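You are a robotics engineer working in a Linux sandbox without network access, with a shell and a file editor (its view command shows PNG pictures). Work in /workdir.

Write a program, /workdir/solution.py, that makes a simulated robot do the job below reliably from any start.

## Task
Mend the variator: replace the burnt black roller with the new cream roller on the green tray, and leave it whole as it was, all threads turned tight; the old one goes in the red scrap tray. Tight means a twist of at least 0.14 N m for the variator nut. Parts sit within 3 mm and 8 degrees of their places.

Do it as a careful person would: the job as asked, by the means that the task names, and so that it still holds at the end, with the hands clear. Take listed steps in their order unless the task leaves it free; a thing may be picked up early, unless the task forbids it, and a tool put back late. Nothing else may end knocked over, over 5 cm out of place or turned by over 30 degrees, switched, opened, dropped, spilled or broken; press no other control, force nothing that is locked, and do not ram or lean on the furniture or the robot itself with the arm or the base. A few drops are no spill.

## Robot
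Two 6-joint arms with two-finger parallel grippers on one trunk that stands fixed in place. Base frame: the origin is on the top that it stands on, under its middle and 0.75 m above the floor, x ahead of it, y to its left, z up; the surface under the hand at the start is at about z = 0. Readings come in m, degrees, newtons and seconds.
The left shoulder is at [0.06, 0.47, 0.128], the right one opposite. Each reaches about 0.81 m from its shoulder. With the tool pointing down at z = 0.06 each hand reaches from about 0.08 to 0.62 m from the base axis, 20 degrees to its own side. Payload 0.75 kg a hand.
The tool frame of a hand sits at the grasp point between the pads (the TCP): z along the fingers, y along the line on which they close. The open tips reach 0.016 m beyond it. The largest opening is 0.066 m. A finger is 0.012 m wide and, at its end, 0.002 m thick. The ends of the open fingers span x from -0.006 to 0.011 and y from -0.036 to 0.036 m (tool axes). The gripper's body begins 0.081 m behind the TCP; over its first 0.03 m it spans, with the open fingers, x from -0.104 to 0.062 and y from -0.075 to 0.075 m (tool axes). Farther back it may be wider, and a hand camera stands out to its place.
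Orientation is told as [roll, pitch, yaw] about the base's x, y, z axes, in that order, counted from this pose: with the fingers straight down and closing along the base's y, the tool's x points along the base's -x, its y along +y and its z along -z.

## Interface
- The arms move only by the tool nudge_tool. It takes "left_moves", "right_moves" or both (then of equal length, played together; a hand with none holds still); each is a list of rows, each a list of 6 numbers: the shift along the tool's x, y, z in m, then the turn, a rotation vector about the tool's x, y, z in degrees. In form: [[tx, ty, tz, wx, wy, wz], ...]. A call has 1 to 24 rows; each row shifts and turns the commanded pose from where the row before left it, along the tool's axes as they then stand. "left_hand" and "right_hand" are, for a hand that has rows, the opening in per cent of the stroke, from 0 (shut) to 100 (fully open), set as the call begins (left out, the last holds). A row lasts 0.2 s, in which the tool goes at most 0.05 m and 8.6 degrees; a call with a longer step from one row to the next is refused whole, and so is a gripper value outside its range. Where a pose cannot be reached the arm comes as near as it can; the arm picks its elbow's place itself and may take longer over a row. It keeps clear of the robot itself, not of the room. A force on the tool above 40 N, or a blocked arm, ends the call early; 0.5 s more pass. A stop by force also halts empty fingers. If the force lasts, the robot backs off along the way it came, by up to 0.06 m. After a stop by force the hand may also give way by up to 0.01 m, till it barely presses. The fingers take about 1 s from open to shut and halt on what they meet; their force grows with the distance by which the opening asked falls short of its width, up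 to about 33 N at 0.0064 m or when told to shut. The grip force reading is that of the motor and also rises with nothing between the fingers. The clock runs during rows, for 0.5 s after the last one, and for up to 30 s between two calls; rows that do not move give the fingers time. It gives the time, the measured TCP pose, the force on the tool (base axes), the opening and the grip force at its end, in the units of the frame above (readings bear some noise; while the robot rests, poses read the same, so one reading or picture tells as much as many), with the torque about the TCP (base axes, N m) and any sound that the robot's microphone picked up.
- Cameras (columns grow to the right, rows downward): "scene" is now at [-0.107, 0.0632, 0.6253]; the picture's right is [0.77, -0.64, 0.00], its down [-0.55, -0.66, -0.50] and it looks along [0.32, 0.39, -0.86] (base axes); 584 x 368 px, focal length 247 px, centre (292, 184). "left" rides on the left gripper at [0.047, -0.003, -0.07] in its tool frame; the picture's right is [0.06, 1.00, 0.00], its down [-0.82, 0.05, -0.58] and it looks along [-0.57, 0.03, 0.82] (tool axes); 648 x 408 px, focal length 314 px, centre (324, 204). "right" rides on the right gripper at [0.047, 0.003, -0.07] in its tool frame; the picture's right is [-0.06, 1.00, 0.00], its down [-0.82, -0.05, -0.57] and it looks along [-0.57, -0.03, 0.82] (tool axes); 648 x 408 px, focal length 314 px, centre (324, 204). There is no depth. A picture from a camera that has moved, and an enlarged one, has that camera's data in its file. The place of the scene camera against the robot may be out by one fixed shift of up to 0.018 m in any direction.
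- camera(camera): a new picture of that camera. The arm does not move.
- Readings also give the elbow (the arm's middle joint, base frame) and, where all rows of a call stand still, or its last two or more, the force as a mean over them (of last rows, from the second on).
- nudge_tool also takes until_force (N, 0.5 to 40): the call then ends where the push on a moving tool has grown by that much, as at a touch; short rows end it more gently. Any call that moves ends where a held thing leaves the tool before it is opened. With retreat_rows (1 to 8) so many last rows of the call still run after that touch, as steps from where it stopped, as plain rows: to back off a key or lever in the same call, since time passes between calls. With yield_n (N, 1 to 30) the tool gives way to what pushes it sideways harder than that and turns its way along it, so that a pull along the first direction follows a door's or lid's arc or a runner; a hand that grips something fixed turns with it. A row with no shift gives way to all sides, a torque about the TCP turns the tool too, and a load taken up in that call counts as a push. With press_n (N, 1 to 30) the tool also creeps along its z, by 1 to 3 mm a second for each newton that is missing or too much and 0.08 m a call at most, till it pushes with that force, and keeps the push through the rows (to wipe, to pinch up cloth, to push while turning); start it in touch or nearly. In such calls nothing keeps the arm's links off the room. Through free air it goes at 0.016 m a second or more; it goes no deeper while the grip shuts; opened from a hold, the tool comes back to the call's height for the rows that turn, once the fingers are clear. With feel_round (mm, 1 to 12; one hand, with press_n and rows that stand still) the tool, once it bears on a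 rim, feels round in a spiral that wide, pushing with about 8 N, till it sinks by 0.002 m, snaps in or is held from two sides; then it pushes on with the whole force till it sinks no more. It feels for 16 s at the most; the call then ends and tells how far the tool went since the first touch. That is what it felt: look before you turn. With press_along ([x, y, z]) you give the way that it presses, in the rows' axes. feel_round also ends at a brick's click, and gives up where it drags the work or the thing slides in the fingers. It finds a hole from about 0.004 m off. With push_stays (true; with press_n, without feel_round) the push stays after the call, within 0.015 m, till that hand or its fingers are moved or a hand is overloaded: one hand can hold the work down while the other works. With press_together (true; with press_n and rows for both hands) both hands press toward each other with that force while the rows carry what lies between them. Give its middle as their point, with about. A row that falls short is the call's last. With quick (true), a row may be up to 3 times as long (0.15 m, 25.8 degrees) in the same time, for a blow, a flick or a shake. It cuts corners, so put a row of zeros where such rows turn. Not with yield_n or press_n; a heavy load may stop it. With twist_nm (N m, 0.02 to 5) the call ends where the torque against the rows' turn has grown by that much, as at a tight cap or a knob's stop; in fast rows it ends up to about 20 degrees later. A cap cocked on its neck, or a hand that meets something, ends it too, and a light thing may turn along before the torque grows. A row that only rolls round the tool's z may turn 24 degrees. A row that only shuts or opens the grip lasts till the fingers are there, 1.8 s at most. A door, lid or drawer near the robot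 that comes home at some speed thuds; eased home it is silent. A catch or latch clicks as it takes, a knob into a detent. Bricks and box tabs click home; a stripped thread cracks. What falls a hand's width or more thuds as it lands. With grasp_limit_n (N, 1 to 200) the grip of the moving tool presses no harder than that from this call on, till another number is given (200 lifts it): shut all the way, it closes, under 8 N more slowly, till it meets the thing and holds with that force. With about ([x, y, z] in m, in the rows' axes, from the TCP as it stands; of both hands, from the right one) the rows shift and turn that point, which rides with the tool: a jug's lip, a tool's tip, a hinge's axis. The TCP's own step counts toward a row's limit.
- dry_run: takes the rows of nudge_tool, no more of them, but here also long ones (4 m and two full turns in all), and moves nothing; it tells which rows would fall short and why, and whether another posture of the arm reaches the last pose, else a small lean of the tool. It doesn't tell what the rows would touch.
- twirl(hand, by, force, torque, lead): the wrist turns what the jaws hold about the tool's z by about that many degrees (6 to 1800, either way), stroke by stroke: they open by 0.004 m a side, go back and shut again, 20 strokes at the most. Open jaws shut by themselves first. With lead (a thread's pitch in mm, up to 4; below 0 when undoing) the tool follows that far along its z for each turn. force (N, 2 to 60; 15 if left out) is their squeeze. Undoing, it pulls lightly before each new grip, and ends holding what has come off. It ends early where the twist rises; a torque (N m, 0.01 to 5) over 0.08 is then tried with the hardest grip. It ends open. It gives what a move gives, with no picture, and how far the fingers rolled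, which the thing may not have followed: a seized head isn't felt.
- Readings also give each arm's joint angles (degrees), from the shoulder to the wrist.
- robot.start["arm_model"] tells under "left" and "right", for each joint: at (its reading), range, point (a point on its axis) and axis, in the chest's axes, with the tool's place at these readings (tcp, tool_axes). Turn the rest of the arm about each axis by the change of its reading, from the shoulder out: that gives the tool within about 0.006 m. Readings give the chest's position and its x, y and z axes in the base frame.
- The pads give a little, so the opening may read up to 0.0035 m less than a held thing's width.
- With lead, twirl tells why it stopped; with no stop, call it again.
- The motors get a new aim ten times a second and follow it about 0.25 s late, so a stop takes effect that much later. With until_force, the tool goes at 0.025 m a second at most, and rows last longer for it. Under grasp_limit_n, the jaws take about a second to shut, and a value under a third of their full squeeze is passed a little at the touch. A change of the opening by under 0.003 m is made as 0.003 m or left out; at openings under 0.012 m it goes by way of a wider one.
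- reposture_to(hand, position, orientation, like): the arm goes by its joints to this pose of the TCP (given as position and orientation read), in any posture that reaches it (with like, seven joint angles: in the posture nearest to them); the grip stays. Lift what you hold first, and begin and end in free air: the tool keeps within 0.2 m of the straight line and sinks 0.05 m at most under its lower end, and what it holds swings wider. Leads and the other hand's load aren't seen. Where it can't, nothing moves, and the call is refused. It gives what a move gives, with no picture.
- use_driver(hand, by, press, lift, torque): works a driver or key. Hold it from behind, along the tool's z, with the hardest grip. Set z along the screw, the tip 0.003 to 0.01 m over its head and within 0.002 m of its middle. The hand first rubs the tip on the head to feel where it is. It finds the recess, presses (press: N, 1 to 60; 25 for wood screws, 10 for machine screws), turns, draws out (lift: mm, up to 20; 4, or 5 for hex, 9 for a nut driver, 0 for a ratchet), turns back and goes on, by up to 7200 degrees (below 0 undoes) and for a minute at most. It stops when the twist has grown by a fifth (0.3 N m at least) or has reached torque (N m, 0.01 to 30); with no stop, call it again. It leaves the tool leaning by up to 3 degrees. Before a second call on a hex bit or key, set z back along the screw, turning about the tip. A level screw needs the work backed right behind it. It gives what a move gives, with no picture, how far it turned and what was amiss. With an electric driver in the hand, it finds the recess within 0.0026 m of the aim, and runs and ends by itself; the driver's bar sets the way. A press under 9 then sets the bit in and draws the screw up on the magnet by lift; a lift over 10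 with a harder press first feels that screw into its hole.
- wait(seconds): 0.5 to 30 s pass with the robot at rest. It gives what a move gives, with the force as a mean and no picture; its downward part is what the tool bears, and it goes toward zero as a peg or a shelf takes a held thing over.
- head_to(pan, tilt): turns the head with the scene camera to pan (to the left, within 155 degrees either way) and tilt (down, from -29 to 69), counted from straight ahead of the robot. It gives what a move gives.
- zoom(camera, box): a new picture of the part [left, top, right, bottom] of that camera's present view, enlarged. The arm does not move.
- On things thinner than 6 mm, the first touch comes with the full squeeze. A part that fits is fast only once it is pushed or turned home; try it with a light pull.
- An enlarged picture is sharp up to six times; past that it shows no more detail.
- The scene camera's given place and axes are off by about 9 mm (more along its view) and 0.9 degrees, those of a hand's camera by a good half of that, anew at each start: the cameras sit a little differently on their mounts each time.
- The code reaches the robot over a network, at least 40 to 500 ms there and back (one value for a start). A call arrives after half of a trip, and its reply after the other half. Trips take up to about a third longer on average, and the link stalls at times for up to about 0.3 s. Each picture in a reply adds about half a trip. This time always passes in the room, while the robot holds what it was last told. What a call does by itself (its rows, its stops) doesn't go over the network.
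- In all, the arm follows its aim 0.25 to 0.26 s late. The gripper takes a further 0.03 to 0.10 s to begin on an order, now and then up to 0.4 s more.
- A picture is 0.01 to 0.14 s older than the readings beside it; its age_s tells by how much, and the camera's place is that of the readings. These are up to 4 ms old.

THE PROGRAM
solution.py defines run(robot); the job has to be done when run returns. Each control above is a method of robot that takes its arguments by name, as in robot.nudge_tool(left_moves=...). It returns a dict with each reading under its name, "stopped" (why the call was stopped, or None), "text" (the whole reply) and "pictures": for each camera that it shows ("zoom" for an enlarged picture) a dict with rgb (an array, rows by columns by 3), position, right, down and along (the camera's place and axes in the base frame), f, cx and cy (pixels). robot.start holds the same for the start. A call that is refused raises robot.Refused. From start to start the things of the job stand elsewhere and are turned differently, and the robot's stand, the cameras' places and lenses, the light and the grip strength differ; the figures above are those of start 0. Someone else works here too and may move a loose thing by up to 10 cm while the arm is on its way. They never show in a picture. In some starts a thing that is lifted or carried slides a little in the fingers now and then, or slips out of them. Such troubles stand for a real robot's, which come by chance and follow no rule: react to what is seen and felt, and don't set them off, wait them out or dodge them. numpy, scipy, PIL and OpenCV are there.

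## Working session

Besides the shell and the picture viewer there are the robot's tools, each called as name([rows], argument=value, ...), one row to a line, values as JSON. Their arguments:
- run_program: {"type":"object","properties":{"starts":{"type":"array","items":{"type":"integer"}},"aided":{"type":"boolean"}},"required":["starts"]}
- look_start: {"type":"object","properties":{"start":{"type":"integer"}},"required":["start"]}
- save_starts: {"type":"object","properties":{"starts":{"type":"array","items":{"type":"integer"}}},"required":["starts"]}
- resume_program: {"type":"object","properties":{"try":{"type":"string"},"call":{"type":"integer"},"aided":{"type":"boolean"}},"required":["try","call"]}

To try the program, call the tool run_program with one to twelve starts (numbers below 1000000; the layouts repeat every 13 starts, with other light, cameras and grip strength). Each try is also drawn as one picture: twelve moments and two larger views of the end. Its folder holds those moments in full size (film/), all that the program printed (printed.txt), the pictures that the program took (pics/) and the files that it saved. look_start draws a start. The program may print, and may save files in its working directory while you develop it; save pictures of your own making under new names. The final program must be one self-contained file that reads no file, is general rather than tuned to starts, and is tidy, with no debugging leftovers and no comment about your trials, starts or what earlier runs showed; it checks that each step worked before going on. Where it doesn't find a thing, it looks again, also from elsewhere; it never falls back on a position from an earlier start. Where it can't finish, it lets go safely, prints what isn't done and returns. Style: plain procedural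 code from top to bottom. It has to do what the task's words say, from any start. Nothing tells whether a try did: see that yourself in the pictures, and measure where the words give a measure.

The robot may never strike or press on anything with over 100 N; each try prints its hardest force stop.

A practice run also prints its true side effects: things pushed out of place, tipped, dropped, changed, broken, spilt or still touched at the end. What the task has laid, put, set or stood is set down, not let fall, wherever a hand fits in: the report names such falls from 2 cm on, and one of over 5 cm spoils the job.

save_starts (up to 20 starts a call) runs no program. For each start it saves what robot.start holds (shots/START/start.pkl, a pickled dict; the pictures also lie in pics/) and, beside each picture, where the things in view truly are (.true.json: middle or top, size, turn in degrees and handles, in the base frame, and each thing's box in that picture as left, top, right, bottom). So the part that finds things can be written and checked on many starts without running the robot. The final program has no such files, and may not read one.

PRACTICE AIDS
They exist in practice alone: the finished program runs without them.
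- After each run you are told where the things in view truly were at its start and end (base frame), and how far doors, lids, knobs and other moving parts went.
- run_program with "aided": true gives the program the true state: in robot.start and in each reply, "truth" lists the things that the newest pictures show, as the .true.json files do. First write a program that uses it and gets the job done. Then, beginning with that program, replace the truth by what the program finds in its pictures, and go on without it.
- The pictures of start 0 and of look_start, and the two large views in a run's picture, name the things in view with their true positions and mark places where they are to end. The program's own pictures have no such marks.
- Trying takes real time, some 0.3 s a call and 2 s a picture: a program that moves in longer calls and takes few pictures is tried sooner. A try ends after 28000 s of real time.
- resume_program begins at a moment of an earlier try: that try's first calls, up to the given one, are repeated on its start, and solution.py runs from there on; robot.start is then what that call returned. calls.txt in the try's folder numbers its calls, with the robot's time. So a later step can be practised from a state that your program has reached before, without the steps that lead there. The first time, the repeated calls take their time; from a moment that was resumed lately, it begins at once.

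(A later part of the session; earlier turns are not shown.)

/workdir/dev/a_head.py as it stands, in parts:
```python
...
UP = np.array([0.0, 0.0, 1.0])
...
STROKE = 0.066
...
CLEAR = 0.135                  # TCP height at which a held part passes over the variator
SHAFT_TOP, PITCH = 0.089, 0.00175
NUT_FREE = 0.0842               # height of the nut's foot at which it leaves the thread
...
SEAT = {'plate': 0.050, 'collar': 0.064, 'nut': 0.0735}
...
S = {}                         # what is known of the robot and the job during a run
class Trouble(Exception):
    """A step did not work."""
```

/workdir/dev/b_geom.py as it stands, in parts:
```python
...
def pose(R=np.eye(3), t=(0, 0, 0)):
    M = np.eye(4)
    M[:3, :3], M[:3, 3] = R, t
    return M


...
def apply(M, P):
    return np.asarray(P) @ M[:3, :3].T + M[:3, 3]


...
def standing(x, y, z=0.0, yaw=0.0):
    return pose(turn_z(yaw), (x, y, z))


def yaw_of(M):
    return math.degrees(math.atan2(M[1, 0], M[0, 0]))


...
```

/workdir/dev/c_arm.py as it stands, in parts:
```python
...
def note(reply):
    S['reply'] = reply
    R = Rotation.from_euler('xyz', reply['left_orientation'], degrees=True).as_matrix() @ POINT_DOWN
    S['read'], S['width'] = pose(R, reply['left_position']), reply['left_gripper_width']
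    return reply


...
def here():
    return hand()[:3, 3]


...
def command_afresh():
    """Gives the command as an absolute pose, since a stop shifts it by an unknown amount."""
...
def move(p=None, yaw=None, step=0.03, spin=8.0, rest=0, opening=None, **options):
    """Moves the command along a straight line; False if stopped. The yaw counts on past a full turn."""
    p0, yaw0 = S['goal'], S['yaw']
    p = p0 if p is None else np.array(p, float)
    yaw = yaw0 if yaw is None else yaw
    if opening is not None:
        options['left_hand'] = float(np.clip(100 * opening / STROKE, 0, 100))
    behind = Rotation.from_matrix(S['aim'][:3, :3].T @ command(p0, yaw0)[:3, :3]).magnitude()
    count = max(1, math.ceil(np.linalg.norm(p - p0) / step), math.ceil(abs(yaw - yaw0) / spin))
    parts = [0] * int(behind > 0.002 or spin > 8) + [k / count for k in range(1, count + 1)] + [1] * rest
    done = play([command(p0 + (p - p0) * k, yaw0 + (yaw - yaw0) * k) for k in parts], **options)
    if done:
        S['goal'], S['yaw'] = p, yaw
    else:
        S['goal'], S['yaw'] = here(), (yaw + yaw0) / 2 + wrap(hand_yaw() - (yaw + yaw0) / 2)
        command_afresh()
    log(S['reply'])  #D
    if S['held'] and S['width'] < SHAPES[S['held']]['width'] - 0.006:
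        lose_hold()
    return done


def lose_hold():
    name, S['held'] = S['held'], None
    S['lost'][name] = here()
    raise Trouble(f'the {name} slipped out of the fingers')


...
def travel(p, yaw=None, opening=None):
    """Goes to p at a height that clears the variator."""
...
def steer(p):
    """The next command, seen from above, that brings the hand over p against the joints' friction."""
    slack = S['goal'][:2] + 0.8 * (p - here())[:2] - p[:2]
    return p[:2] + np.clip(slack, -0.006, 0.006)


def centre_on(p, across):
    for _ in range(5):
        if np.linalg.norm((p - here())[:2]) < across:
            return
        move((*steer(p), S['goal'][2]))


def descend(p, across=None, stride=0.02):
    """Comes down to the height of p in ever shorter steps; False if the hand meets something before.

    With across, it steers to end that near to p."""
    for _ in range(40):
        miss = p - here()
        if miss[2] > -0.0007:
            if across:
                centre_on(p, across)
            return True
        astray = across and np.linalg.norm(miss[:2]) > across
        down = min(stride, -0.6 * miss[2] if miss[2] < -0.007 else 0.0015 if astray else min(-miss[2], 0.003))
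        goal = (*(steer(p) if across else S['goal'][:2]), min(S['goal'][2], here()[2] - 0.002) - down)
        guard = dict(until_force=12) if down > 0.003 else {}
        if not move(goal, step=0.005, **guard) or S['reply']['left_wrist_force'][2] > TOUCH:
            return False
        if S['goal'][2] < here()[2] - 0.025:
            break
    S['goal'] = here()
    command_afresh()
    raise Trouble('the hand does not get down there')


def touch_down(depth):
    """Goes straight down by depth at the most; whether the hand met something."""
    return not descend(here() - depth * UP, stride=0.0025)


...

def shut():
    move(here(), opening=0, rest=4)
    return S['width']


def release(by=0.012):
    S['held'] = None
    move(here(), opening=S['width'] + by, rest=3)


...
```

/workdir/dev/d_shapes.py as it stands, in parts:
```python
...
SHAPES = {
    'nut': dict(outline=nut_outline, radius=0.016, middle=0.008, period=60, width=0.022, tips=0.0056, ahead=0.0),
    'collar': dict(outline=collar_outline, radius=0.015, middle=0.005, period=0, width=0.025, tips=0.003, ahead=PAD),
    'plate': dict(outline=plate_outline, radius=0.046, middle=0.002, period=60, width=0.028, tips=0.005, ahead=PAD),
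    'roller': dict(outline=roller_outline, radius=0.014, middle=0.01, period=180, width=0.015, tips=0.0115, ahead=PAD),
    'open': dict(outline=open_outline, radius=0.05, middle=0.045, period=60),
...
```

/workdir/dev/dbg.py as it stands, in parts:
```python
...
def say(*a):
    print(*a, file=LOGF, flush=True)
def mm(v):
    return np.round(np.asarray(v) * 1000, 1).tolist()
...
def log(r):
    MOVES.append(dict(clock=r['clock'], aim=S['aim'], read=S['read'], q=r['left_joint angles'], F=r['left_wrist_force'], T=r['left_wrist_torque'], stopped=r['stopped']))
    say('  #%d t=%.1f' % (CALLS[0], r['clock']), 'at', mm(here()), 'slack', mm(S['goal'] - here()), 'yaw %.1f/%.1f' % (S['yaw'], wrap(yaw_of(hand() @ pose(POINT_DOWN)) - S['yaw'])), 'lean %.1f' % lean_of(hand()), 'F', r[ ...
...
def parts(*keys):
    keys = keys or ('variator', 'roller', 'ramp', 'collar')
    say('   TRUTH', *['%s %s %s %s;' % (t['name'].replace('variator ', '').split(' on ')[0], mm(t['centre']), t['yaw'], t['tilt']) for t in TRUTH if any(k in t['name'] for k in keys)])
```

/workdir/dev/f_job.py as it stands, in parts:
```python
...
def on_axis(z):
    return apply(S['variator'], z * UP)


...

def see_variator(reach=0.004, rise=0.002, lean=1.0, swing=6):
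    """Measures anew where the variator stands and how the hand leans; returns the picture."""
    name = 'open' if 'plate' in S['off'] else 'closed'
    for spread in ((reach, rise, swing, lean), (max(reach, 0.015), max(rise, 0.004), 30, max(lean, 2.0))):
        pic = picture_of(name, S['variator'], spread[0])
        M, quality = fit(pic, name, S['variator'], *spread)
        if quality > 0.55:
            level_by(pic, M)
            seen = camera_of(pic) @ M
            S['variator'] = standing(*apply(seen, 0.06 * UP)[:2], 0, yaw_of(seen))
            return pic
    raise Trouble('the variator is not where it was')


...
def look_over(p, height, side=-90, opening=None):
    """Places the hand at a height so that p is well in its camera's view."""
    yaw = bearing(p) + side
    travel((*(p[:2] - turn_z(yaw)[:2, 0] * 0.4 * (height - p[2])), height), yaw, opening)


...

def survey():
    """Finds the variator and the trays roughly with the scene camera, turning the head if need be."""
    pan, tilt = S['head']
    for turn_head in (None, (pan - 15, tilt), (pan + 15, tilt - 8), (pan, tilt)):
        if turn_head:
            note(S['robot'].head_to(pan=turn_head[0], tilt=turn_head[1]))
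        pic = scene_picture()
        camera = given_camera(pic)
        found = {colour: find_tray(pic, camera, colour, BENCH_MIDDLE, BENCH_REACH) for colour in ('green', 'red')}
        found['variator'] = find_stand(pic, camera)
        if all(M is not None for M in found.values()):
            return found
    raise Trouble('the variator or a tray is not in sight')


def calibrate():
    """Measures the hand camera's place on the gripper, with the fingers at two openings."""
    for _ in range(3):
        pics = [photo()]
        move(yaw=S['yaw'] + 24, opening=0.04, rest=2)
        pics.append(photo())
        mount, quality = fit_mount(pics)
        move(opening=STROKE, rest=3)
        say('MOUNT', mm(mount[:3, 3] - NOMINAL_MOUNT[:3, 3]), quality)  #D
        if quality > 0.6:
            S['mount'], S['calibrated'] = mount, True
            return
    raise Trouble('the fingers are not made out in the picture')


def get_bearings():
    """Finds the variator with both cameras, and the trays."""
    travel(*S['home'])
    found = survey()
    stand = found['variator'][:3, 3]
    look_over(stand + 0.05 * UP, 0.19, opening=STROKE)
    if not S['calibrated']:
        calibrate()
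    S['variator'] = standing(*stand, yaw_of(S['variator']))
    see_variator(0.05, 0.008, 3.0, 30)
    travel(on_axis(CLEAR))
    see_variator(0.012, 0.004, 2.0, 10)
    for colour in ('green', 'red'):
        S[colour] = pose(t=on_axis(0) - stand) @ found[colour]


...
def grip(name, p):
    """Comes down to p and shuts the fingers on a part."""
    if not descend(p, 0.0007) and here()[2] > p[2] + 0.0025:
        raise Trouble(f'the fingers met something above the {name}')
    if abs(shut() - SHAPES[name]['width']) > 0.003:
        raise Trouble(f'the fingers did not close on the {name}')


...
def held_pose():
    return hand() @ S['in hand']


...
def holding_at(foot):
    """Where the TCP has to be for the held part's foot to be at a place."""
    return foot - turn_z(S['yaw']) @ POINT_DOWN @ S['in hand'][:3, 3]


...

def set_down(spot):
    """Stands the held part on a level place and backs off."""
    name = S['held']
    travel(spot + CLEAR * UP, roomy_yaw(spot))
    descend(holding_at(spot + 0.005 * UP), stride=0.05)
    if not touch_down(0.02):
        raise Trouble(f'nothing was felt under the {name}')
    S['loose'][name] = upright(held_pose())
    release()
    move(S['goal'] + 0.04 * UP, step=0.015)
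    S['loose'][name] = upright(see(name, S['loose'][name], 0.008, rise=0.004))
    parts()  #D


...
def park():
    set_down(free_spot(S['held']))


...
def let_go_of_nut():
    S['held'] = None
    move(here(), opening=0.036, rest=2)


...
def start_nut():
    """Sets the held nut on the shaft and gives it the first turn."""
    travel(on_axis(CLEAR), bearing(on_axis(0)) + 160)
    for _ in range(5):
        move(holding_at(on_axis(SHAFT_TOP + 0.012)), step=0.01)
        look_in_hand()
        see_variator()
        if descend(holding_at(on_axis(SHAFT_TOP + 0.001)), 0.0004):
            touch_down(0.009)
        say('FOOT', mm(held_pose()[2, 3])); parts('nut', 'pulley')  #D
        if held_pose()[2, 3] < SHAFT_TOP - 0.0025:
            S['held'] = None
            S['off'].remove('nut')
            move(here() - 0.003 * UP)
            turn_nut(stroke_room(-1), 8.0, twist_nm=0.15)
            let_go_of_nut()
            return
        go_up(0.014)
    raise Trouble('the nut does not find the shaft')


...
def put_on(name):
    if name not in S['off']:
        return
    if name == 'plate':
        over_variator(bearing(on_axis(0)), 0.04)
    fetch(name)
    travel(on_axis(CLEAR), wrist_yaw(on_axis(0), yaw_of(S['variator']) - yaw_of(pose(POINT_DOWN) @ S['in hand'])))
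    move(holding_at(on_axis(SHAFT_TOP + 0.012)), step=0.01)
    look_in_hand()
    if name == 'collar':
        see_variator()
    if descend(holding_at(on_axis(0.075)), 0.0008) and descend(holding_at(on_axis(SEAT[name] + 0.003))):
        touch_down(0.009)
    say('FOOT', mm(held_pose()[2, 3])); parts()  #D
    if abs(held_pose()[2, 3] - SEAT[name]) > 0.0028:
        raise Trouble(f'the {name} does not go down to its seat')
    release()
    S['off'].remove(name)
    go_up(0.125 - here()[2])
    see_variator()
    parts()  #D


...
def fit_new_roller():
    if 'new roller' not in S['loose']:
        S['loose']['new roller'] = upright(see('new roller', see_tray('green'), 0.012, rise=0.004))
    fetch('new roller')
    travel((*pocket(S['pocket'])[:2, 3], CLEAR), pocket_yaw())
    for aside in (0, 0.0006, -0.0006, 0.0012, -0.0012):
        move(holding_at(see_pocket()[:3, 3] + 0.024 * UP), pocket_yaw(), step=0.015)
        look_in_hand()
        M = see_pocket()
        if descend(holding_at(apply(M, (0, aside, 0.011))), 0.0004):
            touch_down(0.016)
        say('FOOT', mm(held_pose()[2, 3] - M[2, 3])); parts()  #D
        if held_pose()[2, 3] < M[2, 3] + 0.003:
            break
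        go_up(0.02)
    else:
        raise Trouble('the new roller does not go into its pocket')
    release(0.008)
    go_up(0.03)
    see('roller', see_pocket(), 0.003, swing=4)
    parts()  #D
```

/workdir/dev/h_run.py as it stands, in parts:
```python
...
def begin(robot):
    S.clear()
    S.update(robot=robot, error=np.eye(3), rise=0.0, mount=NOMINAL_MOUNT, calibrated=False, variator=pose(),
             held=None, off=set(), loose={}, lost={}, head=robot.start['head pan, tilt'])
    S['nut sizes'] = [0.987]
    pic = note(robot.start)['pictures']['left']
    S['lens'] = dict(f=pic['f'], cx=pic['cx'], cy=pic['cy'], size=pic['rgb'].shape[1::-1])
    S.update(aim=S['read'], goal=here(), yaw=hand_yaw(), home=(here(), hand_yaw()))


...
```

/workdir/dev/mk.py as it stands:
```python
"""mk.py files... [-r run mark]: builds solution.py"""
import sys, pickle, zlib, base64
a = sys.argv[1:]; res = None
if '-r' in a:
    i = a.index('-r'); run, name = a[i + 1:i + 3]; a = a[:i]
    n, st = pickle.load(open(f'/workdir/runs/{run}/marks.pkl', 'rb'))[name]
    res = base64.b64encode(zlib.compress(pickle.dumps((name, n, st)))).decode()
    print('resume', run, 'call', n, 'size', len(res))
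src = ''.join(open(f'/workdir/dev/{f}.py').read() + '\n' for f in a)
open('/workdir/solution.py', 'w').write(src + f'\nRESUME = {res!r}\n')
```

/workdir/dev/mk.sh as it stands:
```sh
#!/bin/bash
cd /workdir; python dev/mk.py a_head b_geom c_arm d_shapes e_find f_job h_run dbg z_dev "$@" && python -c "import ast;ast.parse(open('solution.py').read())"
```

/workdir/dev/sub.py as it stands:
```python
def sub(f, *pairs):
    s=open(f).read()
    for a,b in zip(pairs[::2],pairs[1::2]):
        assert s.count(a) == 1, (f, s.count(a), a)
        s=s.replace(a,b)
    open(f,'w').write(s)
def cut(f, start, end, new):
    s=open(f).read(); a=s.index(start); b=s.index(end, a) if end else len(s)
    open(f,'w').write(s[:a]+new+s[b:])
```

View /tmp/v.png

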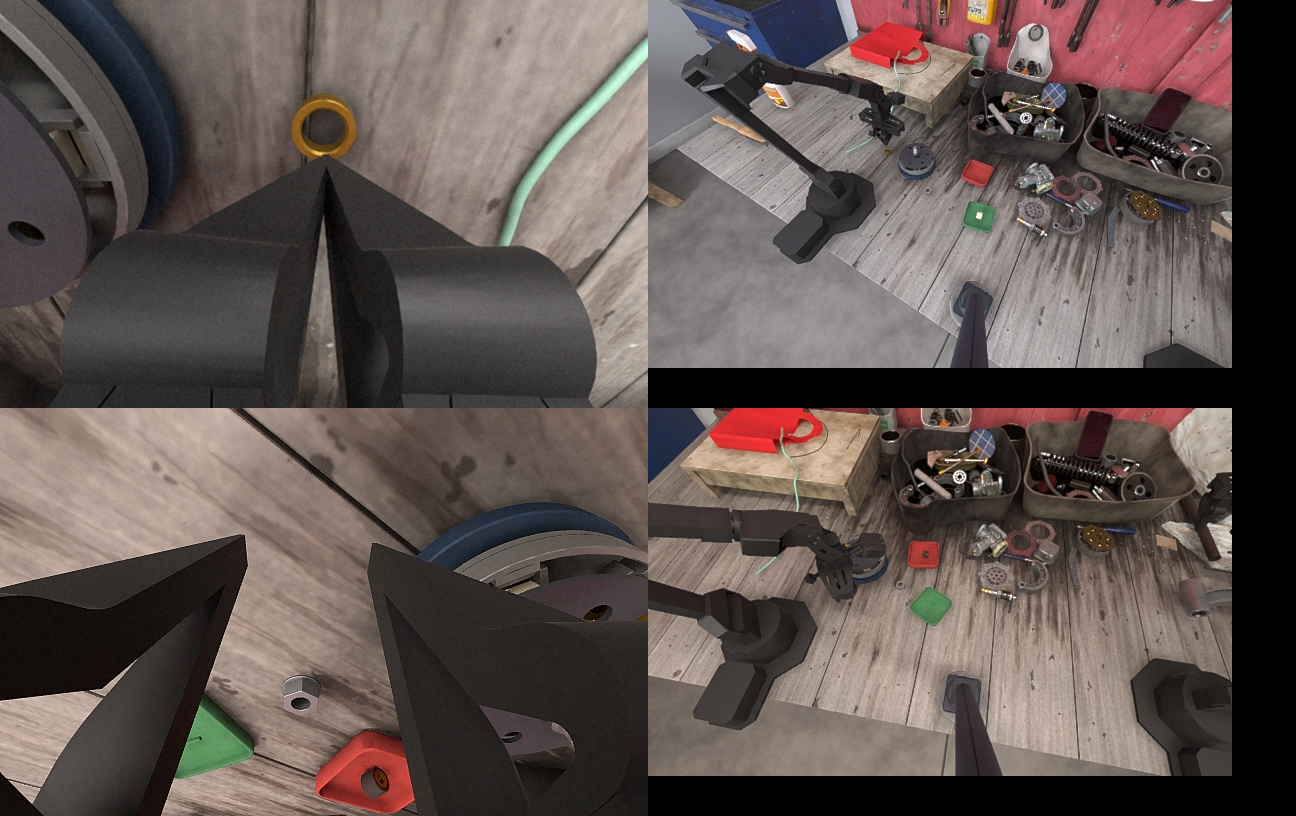

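```bash
cd /workdir/dev && cp *.py old/ 2>/dev/null; cat > /tmp/e.py <<'EOF'
exec(open('sub.py').read())
sub('c_arm.py',
"""        move((*steer(p), S['goal'][2]))
""", """        move((*steer(p), S['goal'][2] + max(0, p[2] - here()[2]) + 0.0007))
""",
"min(S['goal'][2], here()[2] - 0.002) - down)", "min(S['goal'][2], here()[2] + 0.001) - down)",
"""def shut():
    move(here(), opening=0, rest=4)
    return S['width']


def release(by=0.012):
    S['held'] = None
    move(here(), opening=S['width'] + by, rest=3)
""", """def feel_in():
    \"\"\"Circles under a light push until the held part drops past the edge that it rests on.\"\"\"
    note(S['robot'].nudge_tool(left_moves=[[0.0] * 6] * 2, press_n=4, feel_round=2.5))
    log(S['reply'])  #D
    S['goal'] = here()
    command_afresh()
    check_hold()


def at_ease():
    \"\"\"The command under which the hand stays where it is and pushes on nothing.\"\"\"
    return here() + (np.clip(S['goal'][2] - here()[2], 0, 0.003) + 0.001) * UP


def shut():
    move(at_ease(), opening=0, rest=4)
    return S['width']


def release(by=0.012):
    S['held'] = None
    move(at_ease(), opening=S['width'] + by, rest=3)
""",
"""    if S['held'] and S['width'] < SHAPES[S['held']]['width'] - 0.006:
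        lose_hold()
    return done


def lose_hold():
    name, S['held'] = S['held'], None
    S['lost'][name] = here()
    raise Trouble(f'the {name} slipped out of the fingers')
""", """    check_hold()
    return done


def check_hold():
    name = S['held']
    if name and (S['width'] < SHAPES[name]['width'] - 0.006 or 'left the tool' in S['reply']['text']):
        S['held'], S['lost'][name] = None, here()
        raise Trouble(f'the {name} slipped out of the fingers')
""")
sub('f_job.py',
"""    if not descend(p, 0.0007) and""", """    if not descend(p, 0.0009) and""",
"""    move(here(), opening=0.036, rest=2)""", """    move(at_ease(), opening=0.036, rest=2)""",
"""        if descend(holding_at(on_axis(SHAFT_TOP + 0.001)), 0.0004):
            touch_down(0.009)
        say('FOOT', mm(held_pose()[2, 3])); parts('nut', 'pulley')  #D
        if held_pose()[2, 3] < SHAFT_TOP - 0.0025:
""", """        if insert(on_axis(SHAFT_TOP + 0.001), NUT_FREE):
""",
"""    if descend(holding_at(on_axis(0.075)), 0.0008) and descend(holding_at(on_axis(SEAT[name] + 0.003))):
        touch_down(0.009)
    say('FOOT', mm(held_pose()[2, 3])); parts()  #D
    if abs(held_pose()[2, 3] - SEAT[name]) > 0.0028:
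""", """    if not insert(on_axis(0.074), SEAT[name]):
""",
"""    for aside in (0, 0.0006, -0.0006, 0.0012, -0.0012):
""", """    for _ in range(3):
""",
"""        if descend(holding_at(apply(M, (0, aside, 0.011))), 0.0004):
            touch_down(0.016)
        say('FOOT', mm(held_pose()[2, 3] - M[2, 3])); parts()  #D
        if held_pose()[2, 3] < M[2, 3] + 0.003:
""", """        if insert(M[:3, 3] + 0.011 * UP, M[2, 3]):
""",
"""def set_down(spot):""", """def insert(mouth, seat):
    \"\"\"Steers the held part's foot to a mouth and lowers it from there; whether it comes to rest at the seat's height.\"\"\"
    if descend(holding_at(mouth), 0.0005) and descend(here() - (held_pose()[2, 3] - seat - 0.004) * UP):
        touch_down(0.012)
    say('FOOT', mm(held_pose()[2, 3] - seat)); parts()  #D
    if held_pose()[2, 3] > seat + 0.0025:
        feel_in()
        say('FELT', mm(held_pose()[2, 3] - seat)); parts()  #D
    return abs(held_pose()[2, 3] - seat) < 0.003


def set_down(spot):""",
"""        if all(M is not None for M in found.values()):
            return found
""", """        if all(M is not None for M in found.values()):
            found['variator'] = standing(*found['variator'][:3, 3], yaw_of(S['variator']))
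            S.update({name: pose(t=S['scene offset']) @ M for name, M in found.items()})
            return
""",
"""    found = survey()
    stand = found['variator'][:3, 3]
    look_over(stand + 0.05 * UP, 0.19, opening=STROKE)
    if not S['calibrated']:
        calibrate()
    S['variator'] = standing(*stand, yaw_of(S['variator']))
    see_variator(0.05, 0.008, 3.0, 30)
    travel(on_axis(CLEAR))
    see_variator(0.012, 0.004, 2.0, 10)
    for colour in ('green', 'red'):
        S[colour] = pose(t=on_axis(0) - stand) @ found[colour]
""", """    survey()
    if S['held']:
        park()
    rough = on_axis(0)
    look_over(on_axis(0.05), 0.19, opening=STROKE)
    if not S['calibrated']:
        calibrate()
    see_variator(0.05, 0.008, 3.0, 30, 0.4)
    travel(on_axis(CLEAR))
    see_variator(0.012, 0.004, 2.0, 10)
    S['scene offset'] = S['scene offset'] + on_axis(0) - rough
    for colour in ('green', 'red'):
        S[colour] = pose(t=on_axis(0) - rough) @ S[colour]
""",
"def see_variator(reach=0.004, rise=0.002, lean=1.0, swing=6):", "def see_variator(reach=0.004, rise=0.002, lean=1.0, swing=6, least=0.55):",
"        if quality > 0.55:\n            level_by", "        if quality > least:\n            level_by")
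sub('d_shapes.py', "width=0.015, tips=0.0115", "width=0.015, tips=0.0125")
sub('h_run.py', """    get_bearings()
    if S['held']:
        park()
""", """    get_bearings()
""", "    S['nut sizes'] = [0.987]\n", "    S['nut sizes'], S['scene offset'] = [0.987], np.zeros(3)\n")
EOF
python /tmp/e.py && ./mk.sh && grep -h "left the tool" ../runs/*/log.txt | cut -c1-420 | head
```

```text
  t=66.1 at [322.9, 299.0, 94.7] slack [-5.2, -10.4, -0.6] yaw -39.6/-44.0 lean 1.0 F [0.0, 0.7, 1.5] Tz 0.02 w 0.0 24.8 stopped in row 4 (left hand): the held thing left the tool; the commanded pose is now the measured one
  #127 t=181.3 at [302.9, 469.6, 51.3] slack [-2.9, 0.4, 31.0] yaw 0.0/0.0 lean 0.4 F [-0.3, -0.3, 1.9] Tz 0.01 w 0.0 25.5 stopped in row 8 (left hand): the held thing left the tool; the commanded pose is now the measured one
```

```bash
cd /workdir/dev && python - <<'EOF'
exec(open('sub.py').read())
sub('c_arm.py', """    if name and (S['width'] < SHAPES[name]['width'] - 0.006 or 'left the tool' in S['reply']['text']):""", """    if name and S['width'] < SHAPES[name]['width'] - 0.006:""")
EOF
./mk.sh
```

```text
(no output)
```

run_program(starts=[1,2,3,4,5,6,9,10,11,12], aided=true)

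```text
start 1: the program ran to its end; ended at 571 s after 455 calls; force stops 0; side effects: none; picture: runs/021_start1/film.png
truly, at the start (base frame, m): variator pulley on its stand middle [0.305, 0.31, 0.045], turned -86.0 degrees; cream roller middle [0.207, 0.102, 0.014], turned 156.0 degrees; ramp plate middle [0.305, 0.31, 0.057], turned -86.0 degrees; variator nut middle [0.305, 0.31, 0.08], turned -86.0 degrees; scrap top [0.359, 0.154, 0.004], turned -173.0 degrees; clutch pressure plate middle [0.49, -0.328, 0.017], turned -80.0 degrees; cardboard scrap middle [0.53, -0.541, 0.001], turned -90.0 degrees; blue flat screwdriver middle [0.545, -0.361, 0.009], turned 93.0 degrees; worn brake shoe middle [0.475, -0.31, 0.013], turned 38.0 degrees; emery stick middle [0.394, -0.27, 0.003], turned 8.0 degrees; gear lever middle [0.629, -0.365, 0.026], turned -88.0 degrees; primary gear middle [0.666, -0.446, 0.059], turned -12.0 degrees; starter motor middle [0.661, -0.363, 0.036], turned -117.0 degrees; clutch plate middle [0.618, -0.29, 0.039], turned -72.0 degrees; float bowl middle [0.425, -0.187, 0.018], turned -120.0 degrees; finned cylinder middle [0.688, -0.445, 0.022], turned 105.0 degrees
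truly, at the end (base frame, m): variator pulley on its stand middle [0.305, 0.311, 0.045], turned -85.0 degrees; cream roller middle [0.334, 0.331, 0.04], turned 34.0 degrees; cream roller middle [0.302, 0.346, 0.04], turned 94.0 degrees; ramp plate middle [0.305, 0.311, 0.057], turned -86.0 degrees; spacer collar middle [0.305, 0.311, 0.069], turned -86.0 degrees; variator nut middle [0.305, 0.311, 0.08], turned 22.0 degrees; burnt black roller middle [0.36, 0.149, 0.014], turned -3.0 degrees; scrap top [0.359, 0.154, 0.004], turned -173.0 degrees; clutch pressure plate middle [0.49, -0.328, 0.017], turned -80.0 degrees; cardboard scrap middle [0.53, -0.541, 0.001], turned -90.0 degrees; blue flat screwdriver middle [0.545, -0.361, 0.009], turned 93.0 degrees; worn brake shoe middle [0.475, -0.31, 0.013], turned 38.0 degrees; emery stick middle [0.394, -0.27, 0.003], turned 8.0 degrees; gear lever middle [0.629, -0.365, 0.026], turned -88.0 degrees; primary gear middle [0.666, -0.446, 0.059], turned -12.0 degrees; starter motor middle [0.661, -0.363, 0.036], turned -117.0 degrees
truly, parts that move: choke lever turns from 0 (shut) to 45 (open) degrees: -0 at the start, -0 to -0 on the way, -0 at the end; fuel tap lever turns from 0 (shut) to 90 (open) degrees: 0 at the start, 0 to 0 on the way, 0 at the end
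Could not put on the ramp plate: the plate does not go down to its seat
DONE

start 2: the program ran to its end; ended at 601 s after 474 calls; force stops 0; side effects: none; picture: runs/021_start2/film.png
truly, at the start (base frame, m): variator pulley on its stand middle [0.29, 0.28, 0.045], turned -89.0 degrees; cream roller middle [0.208, 0.126, 0.014], turned -155.0 degrees; ramp plate middle [0.29, 0.28, 0.057], turned -89.0 degrees; variator nut middle [0.29, 0.28, 0.08], turned -89.0 degrees; scrap top [0.351, 0.14, 0.004], turned 97.0 degrees; clutch pressure plate middle [0.49, -0.328, 0.017], turned -80.0 degrees; cardboard scrap middle [0.53, -0.541, 0.001], turned -90.0 degrees; blue flat screwdriver middle [0.545, -0.361, 0.009], turned 93.0 degrees; green wire middle [0.461, 0.581, 0.078]; worn brake shoe middle [0.475, -0.31, 0.013], turned 38.0 degrees; emery stick middle [0.394, -0.27, 0.003], turned 8.0 degrees; gear lever middle [0.629, -0.365, 0.026], turned -88.0 degrees; primary gear middle [0.666, -0.446, 0.059], turned -12.0 degrees; starter motor middle [0.661, -0.363, 0.036], turned -117.0 degrees; clutch plate middle [0.618, -0.29, 0.039], turned -72.0 degrees; float bowl middle [0.425, -0.187, 0.018], turned -120.0 degrees
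truly, at the end (base frame, m): variator pulley on its stand middle [0.286, 0.279, 0.045], turned -93.0 degrees; ramp plate middle [0.286, 0.278, 0.057], turned -93.0 degrees; spacer collar middle [0.286, 0.279, 0.069], turned -97.0 degrees; variator nut middle [0.286, 0.279, 0.08], turned 153.0 degrees; burnt black roller middle [0.353, 0.137, 0.014], turned 1.0 degrees; scrap top [0.351, 0.14, 0.004], turned 97.0 degrees; clutch pressure plate middle [0.49, -0.328, 0.017], turned -80.0 degrees; green wire middle [0.461, 0.581, 0.078]; cardboard scrap middle [0.53, -0.541, 0.001], turned -90.0 degrees; blue flat screwdriver middle [0.545, -0.361, 0.009], turned 93.0 degrees; worn brake shoe middle [0.475, -0.31, 0.013], turned 38.0 degrees; emery stick middle [0.394, -0.27, 0.003], turned 8.0 degrees; gear lever middle [0.629, -0.365, 0.026], turned -88.0 degrees; primary gear middle [0.666, -0.446, 0.059], turned -12.0 degrees; starter motor middle [0.661, -0.363, 0.036], turned -117.0 degrees; clutch plate middle [0.618, -0.29, 0.039], turned -72.0 degrees
truly, parts that move: choke lever turns from 0 (shut) to 45 (open) degrees: -0 at the start, -0 to -0 on the way, -0 at the end; fuel tap lever turns from 0 (shut) to 90 (open) degrees: 0 at the start, 0 to 0 on the way, 0 at the end
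Could not put on the collar: the collar does not go down to its seat
DONE

start 3: the program ran to its end; ended at 606 s after 401 calls; force stops 0; side effects: none; picture: runs/021_start3/film.png
truly, at the start (base frame, m): variator pulley on its stand middle [0.159, 0.274, 0.045], turned -101.0 degrees; cream roller middle [0.204, 0.113, 0.014], turned -159.0 degrees; ramp plate middle [0.159, 0.274, 0.057], turned -101.0 degrees; variator nut middle [0.159, 0.274, 0.08], turned -101.0 degrees; scrap top [0.337, 0.14, 0.004], turned -101.0 degrees; clutch pressure plate middle [0.49, -0.328, 0.017], turned -80.0 degrees; cardboard scrap middle [0.53, -0.541, 0.001], turned -90.0 degrees; blue flat screwdriver middle [0.545, -0.361, 0.009], turned 93.0 degrees; worn brake shoe middle [0.475, -0.31, 0.013], turned 38.0 degrees; emery stick middle [0.394, -0.27, 0.003], turned 8.0 degrees; gear lever middle [0.629, -0.365, 0.026], turned -88.0 degrees; primary gear middle [0.666, -0.446, 0.059], turned -12.0 degrees; starter motor middle [0.661, -0.363, 0.036], turned -117.0 degrees; clutch plate middle [0.618, -0.29, 0.039], turned -72.0 degrees; float bowl middle [0.425, -0.187, 0.018], turned -120.0 degrees; finned cylinder middle [0.688, -0.445, 0.022], turned 105.0 degrees
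truly, at the end (base frame, m): variator pulley on its stand middle [0.158, 0.276, 0.045], turned -103.0 degrees; cream roller middle [0.122, 0.265, 0.04], turned 11.0 degrees; ramp plate middle [0.158, 0.276, 0.057], turned -104.0 degrees; spacer collar middle [0.158, 0.276, 0.069], turned -99.0 degrees; variator nut middle [0.158, 0.276, 0.08], turned 126.0 degrees; burnt black roller middle [0.335, 0.136, 0.014], turned 3.0 degrees; scrap top [0.337, 0.14, 0.004], turned -101.0 degrees; clutch pressure plate middle [0.49, -0.328, 0.017], turned -80.0 degrees; cardboard scrap middle [0.53, -0.541, 0.001], turned -90.0 degrees; blue flat screwdriver middle [0.545, -0.361, 0.009], turned 93.0 degrees; worn brake shoe middle [0.475, -0.31, 0.013], turned 38.0 degrees; emery stick middle [0.394, -0.27, 0.003], turned 8.0 degrees; gear lever middle [0.629, -0.365, 0.026], turned -88.0 degrees; primary gear middle [0.666, -0.446, 0.059], turned -12.0 degrees; starter motor middle [0.661, -0.363, 0.036], turned -117.0 degrees; clutch plate middle [0.618, -0.29, 0.039], turned -72.0 degrees
truly, parts that move: fuel tap lever turns from 0 (shut) to 90 (open) degrees: 0 at the start, 0 to 0 on the way, 0 at the end; choke lever turns from 0 (shut) to 45 (open) degrees: -0 at the start, -0 to -0 on the way, -0 at the end
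DONE

start 4: the program ran to its end; ended at 493 s after 401 calls; force stops 0; side effects: none; picture: runs/021_start4/film.png
truly, at the start (base frame, m): variator pulley on its stand middle [0.253, 0.335, 0.045], turned -36.0 degrees; cream roller middle [0.213, 0.112, 0.014], turned 148.0 degrees; ramp plate middle [0.253, 0.335, 0.057], turned -36.0 degrees; variator nut middle [0.253, 0.335, 0.08], turned -36.0 degrees; scrap top [0.352, 0.177, 0.004], turned -77.0 degrees; clutch pressure plate middle [0.49, -0.328, 0.017], turned -80.0 degrees; cardboard scrap middle [0.53, -0.541, 0.001], turned -90.0 degrees; blue flat screwdriver middle [0.545, -0.361, 0.009], turned 93.0 degrees; worn brake shoe middle [0.475, -0.31, 0.013], turned 38.0 degrees; emery stick middle [0.394, -0.27, 0.003], turned 8.0 degrees; gear lever middle [0.629, -0.365, 0.026], turned -88.0 degrees; primary gear middle [0.666, -0.446, 0.059], turned -12.0 degrees; starter motor middle [0.661, -0.363, 0.036], turned -117.0 degrees; clutch plate middle [0.618, -0.29, 0.039], turned -72.0 degrees; float bowl middle [0.425, -0.187, 0.018], turned -120.0 degrees; finned cylinder middle [0.688, -0.445, 0.022], turned 105.0 degrees
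truly, at the end (base frame, m): variator pulley on its stand middle [0.244, 0.336, 0.045], turned -42.0 degrees; cream roller middle [0.237, 0.301, 0.04], turned 24.0 degrees; ramp plate middle [0.244, 0.336, 0.057], turned -42.0 degrees; spacer collar middle [0.244, 0.336, 0.069], turned -42.0 degrees; variator nut middle [0.244, 0.336, 0.08], turned -150.0 degrees; burnt black roller middle [0.351, 0.173, 0.014], turned 0.0 degrees; scrap top [0.352, 0.177, 0.004], turned -77.0 degrees; clutch pressure plate middle [0.49, -0.328, 0.017], turned -80.0 degrees; cardboard scrap middle [0.53, -0.541, 0.001], turned -90.0 degrees; blue flat screwdriver middle [0.545, -0.361, 0.009], turned 93.0 degrees; worn brake shoe middle [0.475, -0.31, 0.013], turned 38.0 degrees; emery stick middle [0.394, -0.27, 0.003], turned 8.0 degrees; gear lever middle [0.629, -0.365, 0.026], turned -88.0 degrees; primary gear middle [0.666, -0.446, 0.059], turned -12.0 degrees; starter motor middle [0.661, -0.363, 0.036], turned -117.0 degrees; clutch plate middle [0.618, -0.29, 0.039], turned -72.0 degrees
truly, parts that move: fuel tap lever turns from 0 (shut) to 90 (open) degrees: 0 at the start, 0 to 0 on the way, 0 at the end; choke lever turns from 0 (shut) to 45 (open) degrees: -0 at the start, -0 to -0 on the way, -0 at the end
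DONE

start 5: the program ran to its end; ended at 547 s after 394 calls; force stops 0; side effects: none; picture: runs/021_start5/film.png
truly, at the start (base frame, m): variator pulley on its stand middle [0.224, 0.309, 0.045], turned -53.0 degrees; cream roller middle [0.223, 0.099, 0.014], turned -163.0 degrees; ramp plate middle [0.224, 0.309, 0.057], turned -53.0 degrees; variator nut middle [0.224, 0.309, 0.08], turned -53.0 degrees; scrap top [0.334, 0.145, 0.004], turned -89.0 degrees; clutch pressure plate middle [0.49, -0.328, 0.017], turned -80.0 degrees; cardboard scrap middle [0.53, -0.541, 0.001], turned -90.0 degrees; blue flat screwdriver middle [0.545, -0.361, 0.009], turned 93.0 degrees; worn brake shoe middle [0.475, -0.31, 0.013], turned 38.0 degrees; emery stick middle [0.394, -0.27, 0.003], turned 8.0 degrees; gear lever middle [0.629, -0.365, 0.026], turned -88.0 degrees; primary gear middle [0.666, -0.446, 0.059], turned -12.0 degrees; green wire middle [0.461, 0.581, 0.078]; starter motor middle [0.661, -0.363, 0.036], turned -117.0 degrees; clutch plate middle [0.618, -0.29, 0.039], turned -72.0 degrees; float bowl middle [0.425, -0.187, 0.018], turned -120.0 degrees
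truly, at the end (base frame, m): variator pulley on its stand middle [0.218, 0.312, 0.045], turned -57.0 degrees; cream roller middle [0.202, 0.278, 0.04], turned 55.0 degrees; ramp plate middle [0.218, 0.312, 0.057], turned -58.0 degrees; spacer collar middle [0.218, 0.311, 0.069], turned -59.0 degrees; variator nut middle [0.218, 0.312, 0.08], turned -157.0 degrees; burnt black roller middle [0.33, 0.142, 0.014], turned -1.0 degrees; scrap top [0.334, 0.145, 0.004], turned -89.0 degrees; clutch pressure plate middle [0.49, -0.328, 0.017], turned -80.0 degrees; cardboard scrap middle [0.53, -0.541, 0.001], turned -90.0 degrees; blue flat screwdriver middle [0.545, -0.361, 0.009], turned 93.0 degrees; worn brake shoe middle [0.475, -0.31, 0.013], turned 38.0 degrees; emery stick middle [0.394, -0.27, 0.003], turned 8.0 degrees; gear lever middle [0.629, -0.365, 0.026], turned -88.0 degrees; primary gear middle [0.666, -0.446, 0.059], turned -12.0 degrees; green wire middle [0.461, 0.581, 0.078]; starter motor middle [0.661, -0.363, 0.036], turned -117.0 degrees
truly, parts that move: choke lever turns from 0 (shut) to 45 (open) degrees: -0 at the start, -0 to -0 on the way, -0 at the end; fuel tap lever turns from 0 (shut) to 90 (open) degrees: 0 at the start, 0 to 0 on the way, 0 at the end
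DONE

start 6: the program ran to its end; ended at 592 s after 390 calls; force stops 0; side effects: none; picture: runs/021_start6/film.png
truly, at the start (base frame, m): variator pulley on its stand middle [0.265, 0.294, 0.045], turned -80.0 degrees; cream roller middle [0.244, 0.13, 0.014], turned -178.0 degrees; ramp plate middle [0.265, 0.294, 0.057], turned -80.0 degrees; variator nut middle [0.265, 0.294, 0.08], turned -80.0 degrees; scrap top [0.358, 0.145, 0.004], turned -78.0 degrees; clutch pressure plate middle [0.49, -0.328, 0.017], turned -80.0 degrees; cardboard scrap middle [0.53, -0.541, 0.001], turned -90.0 degrees; blue flat screwdriver middle [0.545, -0.361, 0.009], turned 93.0 degrees; worn brake shoe middle [0.475, -0.31, 0.013], turned 38.0 degrees; green wire middle [0.461, 0.581, 0.078]; emery stick middle [0.394, -0.27, 0.003], turned 8.0 degrees; gear lever middle [0.629, -0.365, 0.026], turned -88.0 degrees; primary gear middle [0.666, -0.446, 0.059], turned -12.0 degrees; starter motor middle [0.661, -0.363, 0.036], turned -117.0 degrees; clutch plate middle [0.618, -0.29, 0.039], turned -72.0 degrees; steel brake shoe middle [0.517, 0.22, 0.051], turned 45.0 degrees
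truly, at the end (base frame, m): variator pulley on its stand middle [0.266, 0.297, 0.045], turned -77.0 degrees; cream roller middle [0.274, 0.263, 0.04], turned -78.0 degrees; cream roller middle [0.24, 0.273, 0.04], turned 36.0 degrees; ramp plate middle [0.266, 0.297, 0.057], turned -77.0 degrees; variator nut middle [0.173, 0.281, 0.007], turned -36.0 degrees; green tray middle [0.243, 0.131, 0.006], turned -91.0 degrees; red scrap tray middle [0.358, 0.145, 0.009], turned -78.0 degrees; clutch pressure plate middle [0.49, -0.328, 0.017], turned -80.0 degrees; cardboard scrap middle [0.53, -0.541, 0.001], turned -90.0 degrees; blue flat screwdriver middle [0.545, -0.361, 0.009], turned 93.0 degrees; worn brake shoe middle [0.475, -0.31, 0.013], turned 38.0 degrees; emery stick middle [0.394, -0.27, 0.003], turned 8.0 degrees; fuel tap middle [0.274, -0.063, 0.013], turned -96.0 degrees; gear lever middle [0.629, -0.365, 0.026], turned -88.0 degrees; small sprocket middle [0.328, -0.055, 0.003], turned -90.0 degrees; alloy clutch plate middle [0.328, -0.055, 0.001], turned -44.0 degrees
truly, parts that move: choke lever turns from 0 (shut) to 45 (open) degrees: -0 at the start, -0 to -0 on the way, -0 at the end; fuel tap lever turns from 0 (shut) to 90 (open) degrees: 0 at the start, 0 to 0 on the way, 0 at the end
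Could not put on the ramp plate: the plate does not go down to its seat
Could not screw on the nut: the nut is not where it was
Could not screw on the nut: the nut is not where it was
Could not screw on the nut: the nut is not where it was
GAVE UP

start 9: the program ran to its end; ended at 707 s after 472 calls; force stops 0; side effects: none; picture: runs/021_start9/film.png
truly, at the start (base frame, m): variator pulley on its stand middle [0.283, 0.322, 0.045], turned -55.0 degrees; cream roller middle [0.231, 0.112, 0.014], turned -166.0 degrees; ramp plate middle [0.283, 0.322, 0.057], turned -55.0 degrees; variator nut middle [0.283, 0.322, 0.08], turned -55.0 degrees; scrap top [0.354, 0.161, 0.004], turned -90.0 degrees; clutch pressure plate middle [0.49, -0.328, 0.017], turned -80.0 degrees; cardboard scrap middle [0.53, -0.541, 0.001], turned -90.0 degrees; blue flat screwdriver middle [0.545, -0.361, 0.009], turned 93.0 degrees; worn brake shoe middle [0.475, -0.31, 0.013], turned 38.0 degrees; emery stick middle [0.394, -0.27, 0.003], turned 8.0 degrees; green wire middle [0.461, 0.581, 0.078]; gear lever middle [0.629, -0.365, 0.026], turned -88.0 degrees; primary gear middle [0.666, -0.446, 0.059], turned -12.0 degrees; starter motor middle [0.661, -0.363, 0.036], turned -117.0 degrees; clutch plate middle [0.618, -0.29, 0.039], turned -72.0 degrees; float bowl middle [0.425, -0.187, 0.018], turned -120.0 degrees
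truly, at the end (base frame, m): variator pulley on its stand middle [0.28, 0.324, 0.045], turned -57.0 degrees; cream roller middle [0.296, 0.355, 0.04], turned 63.0 degrees; ramp plate middle [0.28, 0.324, 0.057], turned -57.0 degrees; spacer collar middle [0.28, 0.324, 0.069], turned -59.0 degrees; variator nut middle [0.28, 0.324, 0.08], turned 163.0 degrees; burnt black roller middle [0.347, 0.161, 0.014], turned 5.0 degrees; scrap top [0.354, 0.161, 0.004], turned -90.0 degrees; clutch pressure plate middle [0.49, -0.328, 0.017], turned -80.0 degrees; cardboard scrap middle [0.53, -0.541, 0.001], turned -90.0 degrees; blue flat screwdriver middle [0.545, -0.361, 0.009], turned 93.0 degrees; worn brake shoe middle [0.475, -0.31, 0.013], turned 38.0 degrees; green wire middle [0.461, 0.581, 0.078]; emery stick middle [0.394, -0.27, 0.003], turned 8.0 degrees; gear lever middle [0.629, -0.365, 0.026], turned -88.0 degrees; primary gear middle [0.666, -0.446, 0.059], turned -12.0 degrees; starter motor middle [0.661, -0.363, 0.036], turned -117.0 degrees
truly, parts that move: fuel tap lever turns from 0 (shut) to 90 (open) degrees: 0 at the start, 0 to 0 on the way, 0 at the end; choke lever turns from 0 (shut) to 45 (open) degrees: -0 at the start, -0 to -0 on the way, -0 at the end
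Could not put on the ramp plate: the plate does not go down to its seat
DONE

start 10: the program ran to its end; ended at 547 s after 446 calls; force stops 0; side effects: none; picture: runs/021_start10/film.png
truly, at the start (base frame, m): variator pulley on its stand middle [0.18, 0.317, 0.045], turned -77.0 degrees; cream roller middle [0.208, 0.111, 0.014], turned -165.0 degrees; ramp plate middle [0.18, 0.317, 0.057], turned -77.0 degrees; variator nut middle [0.18, 0.317, 0.08], turned -77.0 degrees; scrap top [0.325, 0.141, 0.004], turned 177.0 degrees; clutch pressure plate middle [0.49, -0.328, 0.017], turned -80.0 degrees; cardboard scrap middle [0.53, -0.541, 0.001], turned -90.0 degrees; blue flat screwdriver middle [0.545, -0.361, 0.009], turned 93.0 degrees; worn brake shoe middle [0.475, -0.31, 0.013], turned 38.0 degrees; emery stick middle [0.394, -0.27, 0.003], turned 8.0 degrees; green wire middle [0.461, 0.581, 0.078]; gear lever middle [0.629, -0.365, 0.026], turned -88.0 degrees; primary gear middle [0.666, -0.446, 0.059], turned -12.0 degrees; starter motor middle [0.661, -0.363, 0.036], turned -117.0 degrees; clutch plate middle [0.618, -0.29, 0.039], turned -72.0 degrees; float bowl middle [0.425, -0.187, 0.018], turned -120.0 degrees
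truly, at the end (base frame, m): variator pulley on its stand middle [0.175, 0.323, 0.045], turned -81.0 degrees; ramp plate middle [0.175, 0.324, 0.057], turned -81.0 degrees; spacer collar middle [0.176, 0.323, 0.069], turned -78.0 degrees; variator nut middle [0.175, 0.323, 0.08], turned 130.0 degrees; burnt black roller middle [0.32, 0.137, 0.014], turned 0.0 degrees; scrap top [0.325, 0.141, 0.004], turned 177.0 degrees; clutch pressure plate middle [0.49, -0.328, 0.017], turned -80.0 degrees; cardboard scrap middle [0.53, -0.541, 0.001], turned -90.0 degrees; blue flat screwdriver middle [0.545, -0.361, 0.009], turned 93.0 degrees; worn brake shoe middle [0.475, -0.31, 0.013], turned 38.0 degrees; emery stick middle [0.394, -0.27, 0.003], turned 8.0 degrees; green wire middle [0.461, 0.581, 0.078]; gear lever middle [0.629, -0.365, 0.026], turned -88.0 degrees; primary gear middle [0.666, -0.446, 0.059], turned -12.0 degrees; starter motor middle [0.661, -0.363, 0.036], turned -117.0 degrees; clutch plate middle [0.618, -0.29, 0.039], turned -72.0 degrees
truly, parts that move: choke lever turns from 0 (shut) to 45 (open) degrees: -0 at the start, -0 to -0 on the way, -0 at the end; fuel tap lever turns from 0 (shut) to 90 (open) degrees: 0 at the start, 0 to 0 on the way, 0 at the end
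Could not put on the collar: the collar does not go down to its seat
DONE

start 11: the program ran to its end; ended at 339 s after 257 calls; force stops 0; side effects: none; picture: runs/021_start11/film.png
truly, at the start (base frame, m): variator pulley on its stand middle [0.202, 0.303, 0.045], turned -103.0 degrees; cream roller middle [0.23, 0.087, 0.014], turned -168.0 degrees; ramp plate middle [0.202, 0.303, 0.057], turned -103.0 degrees; variator nut middle [0.202, 0.303, 0.08], turned -103.0 degrees; scrap top [0.353, 0.156, 0.004], turned -97.0 degrees; clutch pressure plate middle [0.49, -0.328, 0.017], turned -80.0 degrees; cardboard scrap middle [0.53, -0.541, 0.001], turned -90.0 degrees; blue flat screwdriver middle [0.545, -0.361, 0.009], turned 93.0 degrees; worn brake shoe middle [0.475, -0.31, 0.013], turned 38.0 degrees; emery stick middle [0.394, -0.27, 0.003], turned 8.0 degrees; green wire middle [0.461, 0.581, 0.078]; gear lever middle [0.629, -0.365, 0.026], turned -88.0 degrees; primary gear middle [0.666, -0.446, 0.059], turned -12.0 degrees; starter motor middle [0.661, -0.363, 0.036], turned -117.0 degrees; clutch plate middle [0.618, -0.29, 0.039], turned -72.0 degrees; float bowl middle [0.425, -0.187, 0.018], turned -120.0 degrees
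truly, at the end (base frame, m): variator pulley on its stand middle [0.202, 0.304, 0.045], turned -102.0 degrees; cream roller middle [0.195, 0.269, 0.04], turned -103.0 degrees; cream roller middle [0.176, 0.328, 0.04], turned 138.0 degrees; cream roller middle [0.169, 0.293, 0.04], turned -160.0 degrees; ramp plate middle [0.137, 0.189, 0.007], turned -130.0 degrees; spacer collar middle [0.085, 0.275, 0.005], turned -137.0 degrees; burnt black roller middle [0.345, 0.155, 0.014], turned -4.0 degrees; scrap top [0.353, 0.156, 0.004], turned -97.0 degrees; green tray middle [0.23, 0.087, 0.006], turned -80.0 degrees; red scrap tray middle [0.353, 0.156, 0.009], turned -97.0 degrees; clutch pressure plate middle [0.49, -0.328, 0.017], turned -80.0 degrees; cardboard scrap middle [0.53, -0.541, 0.001], turned -90.0 degrees; blue flat screwdriver middle [0.545, -0.361, 0.009], turned 93.0 degrees; worn brake shoe middle [0.475, -0.31, 0.013], turned 38.0 degrees; emery stick middle [0.394, -0.27, 0.003], turned 8.0 degrees; fuel tap middle [0.274, -0.063, 0.013], turned -96.0 degrees
truly, parts that move: fuel tap lever turns from 0 (shut) to 90 (open) degrees: 0 at the start, 0 to 0 on the way, 0 at the end; choke lever turns from 0 (shut) to 45 (open) degrees: -0 at the start, -0 to -0 on the way, -0 at the end
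Could not put on the ramp plate: the plate sits badly in the fingers
Could not put on the ramp plate: the plate slipped out of the fingers
GAVE UP

start 12: the program ran to its end; ended at 664 s after 519 calls; force stops 0; side effects: none; picture: runs/021_start12/film.png
truly, at the start (base frame, m): variator pulley on its stand middle [0.208, 0.314, 0.045], turned -40.0 degrees; cream roller middle [0.219, 0.117, 0.014], turned -151.0 degrees; ramp plate middle [0.208, 0.314, 0.057], turned -40.0 degrees; variator nut middle [0.208, 0.314, 0.08], turned -40.0 degrees; scrap top [0.357, 0.148, 0.004], turned -80.0 degrees; clutch pressure plate middle [0.49, -0.328, 0.017], turned -80.0 degrees; cardboard scrap middle [0.53, -0.541, 0.001], turned -90.0 degrees; blue flat screwdriver middle [0.545, -0.361, 0.009], turned 93.0 degrees; green wire middle [0.461, 0.581, 0.078]; worn brake shoe middle [0.475, -0.31, 0.013], turned 38.0 degrees; emery stick middle [0.394, -0.27, 0.003], turned 8.0 degrees; gear lever middle [0.629, -0.365, 0.026], turned -88.0 degrees; primary gear middle [0.666, -0.446, 0.059], turned -12.0 degrees; starter motor middle [0.661, -0.363, 0.036], turned -117.0 degrees; clutch plate middle [0.618, -0.29, 0.039], turned -72.0 degrees; float bowl middle [0.425, -0.187, 0.018], turned -120.0 degrees
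truly, at the end (base frame, m): variator pulley on its stand middle [0.203, 0.314, 0.045], turned -44.0 degrees; cream roller middle [0.169, 0.305, 0.04], turned -165.0 degrees; ramp plate middle [0.203, 0.314, 0.057], turned -45.0 degrees; spacer collar middle [0.203, 0.314, 0.069], turned -44.0 degrees; variator nut middle [0.203, 0.314, 0.08], turned -165.0 degrees; burnt black roller middle [0.347, 0.147, 0.014], turned -2.0 degrees; scrap top [0.357, 0.148, 0.004], turned -80.0 degrees; clutch pressure plate middle [0.49, -0.328, 0.017], turned -80.0 degrees; cardboard scrap middle [0.53, -0.541, 0.001], turned -90.0 degrees; blue flat screwdriver middle [0.545, -0.361, 0.009], turned 93.0 degrees; green wire middle [0.461, 0.581, 0.078]; worn brake shoe middle [0.475, -0.31, 0.013], turned 38.0 degrees; emery stick middle [0.394, -0.27, 0.003], turned 8.0 degrees; gear lever middle [0.629, -0.365, 0.026], turned -88.0 degrees; primary gear middle [0.666, -0.446, 0.059], turned -12.0 degrees; starter motor middle [0.661, -0.363, 0.036], turned -117.0 degrees
truly, parts that move: choke lever turns from 0 (shut) to 45 (open) degrees: -0 at the start, -0 to -0 on the way, -0 at the end; fuel tap lever turns from 0 (shut) to 90 (open) degrees: 0 at the start, 0 to 0 on the way, 0 at the end
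Could not put on the ramp plate: the plate does not go down to its seat
Could not put on the ramp plate: the plate does not go down to its seat
DONE
```

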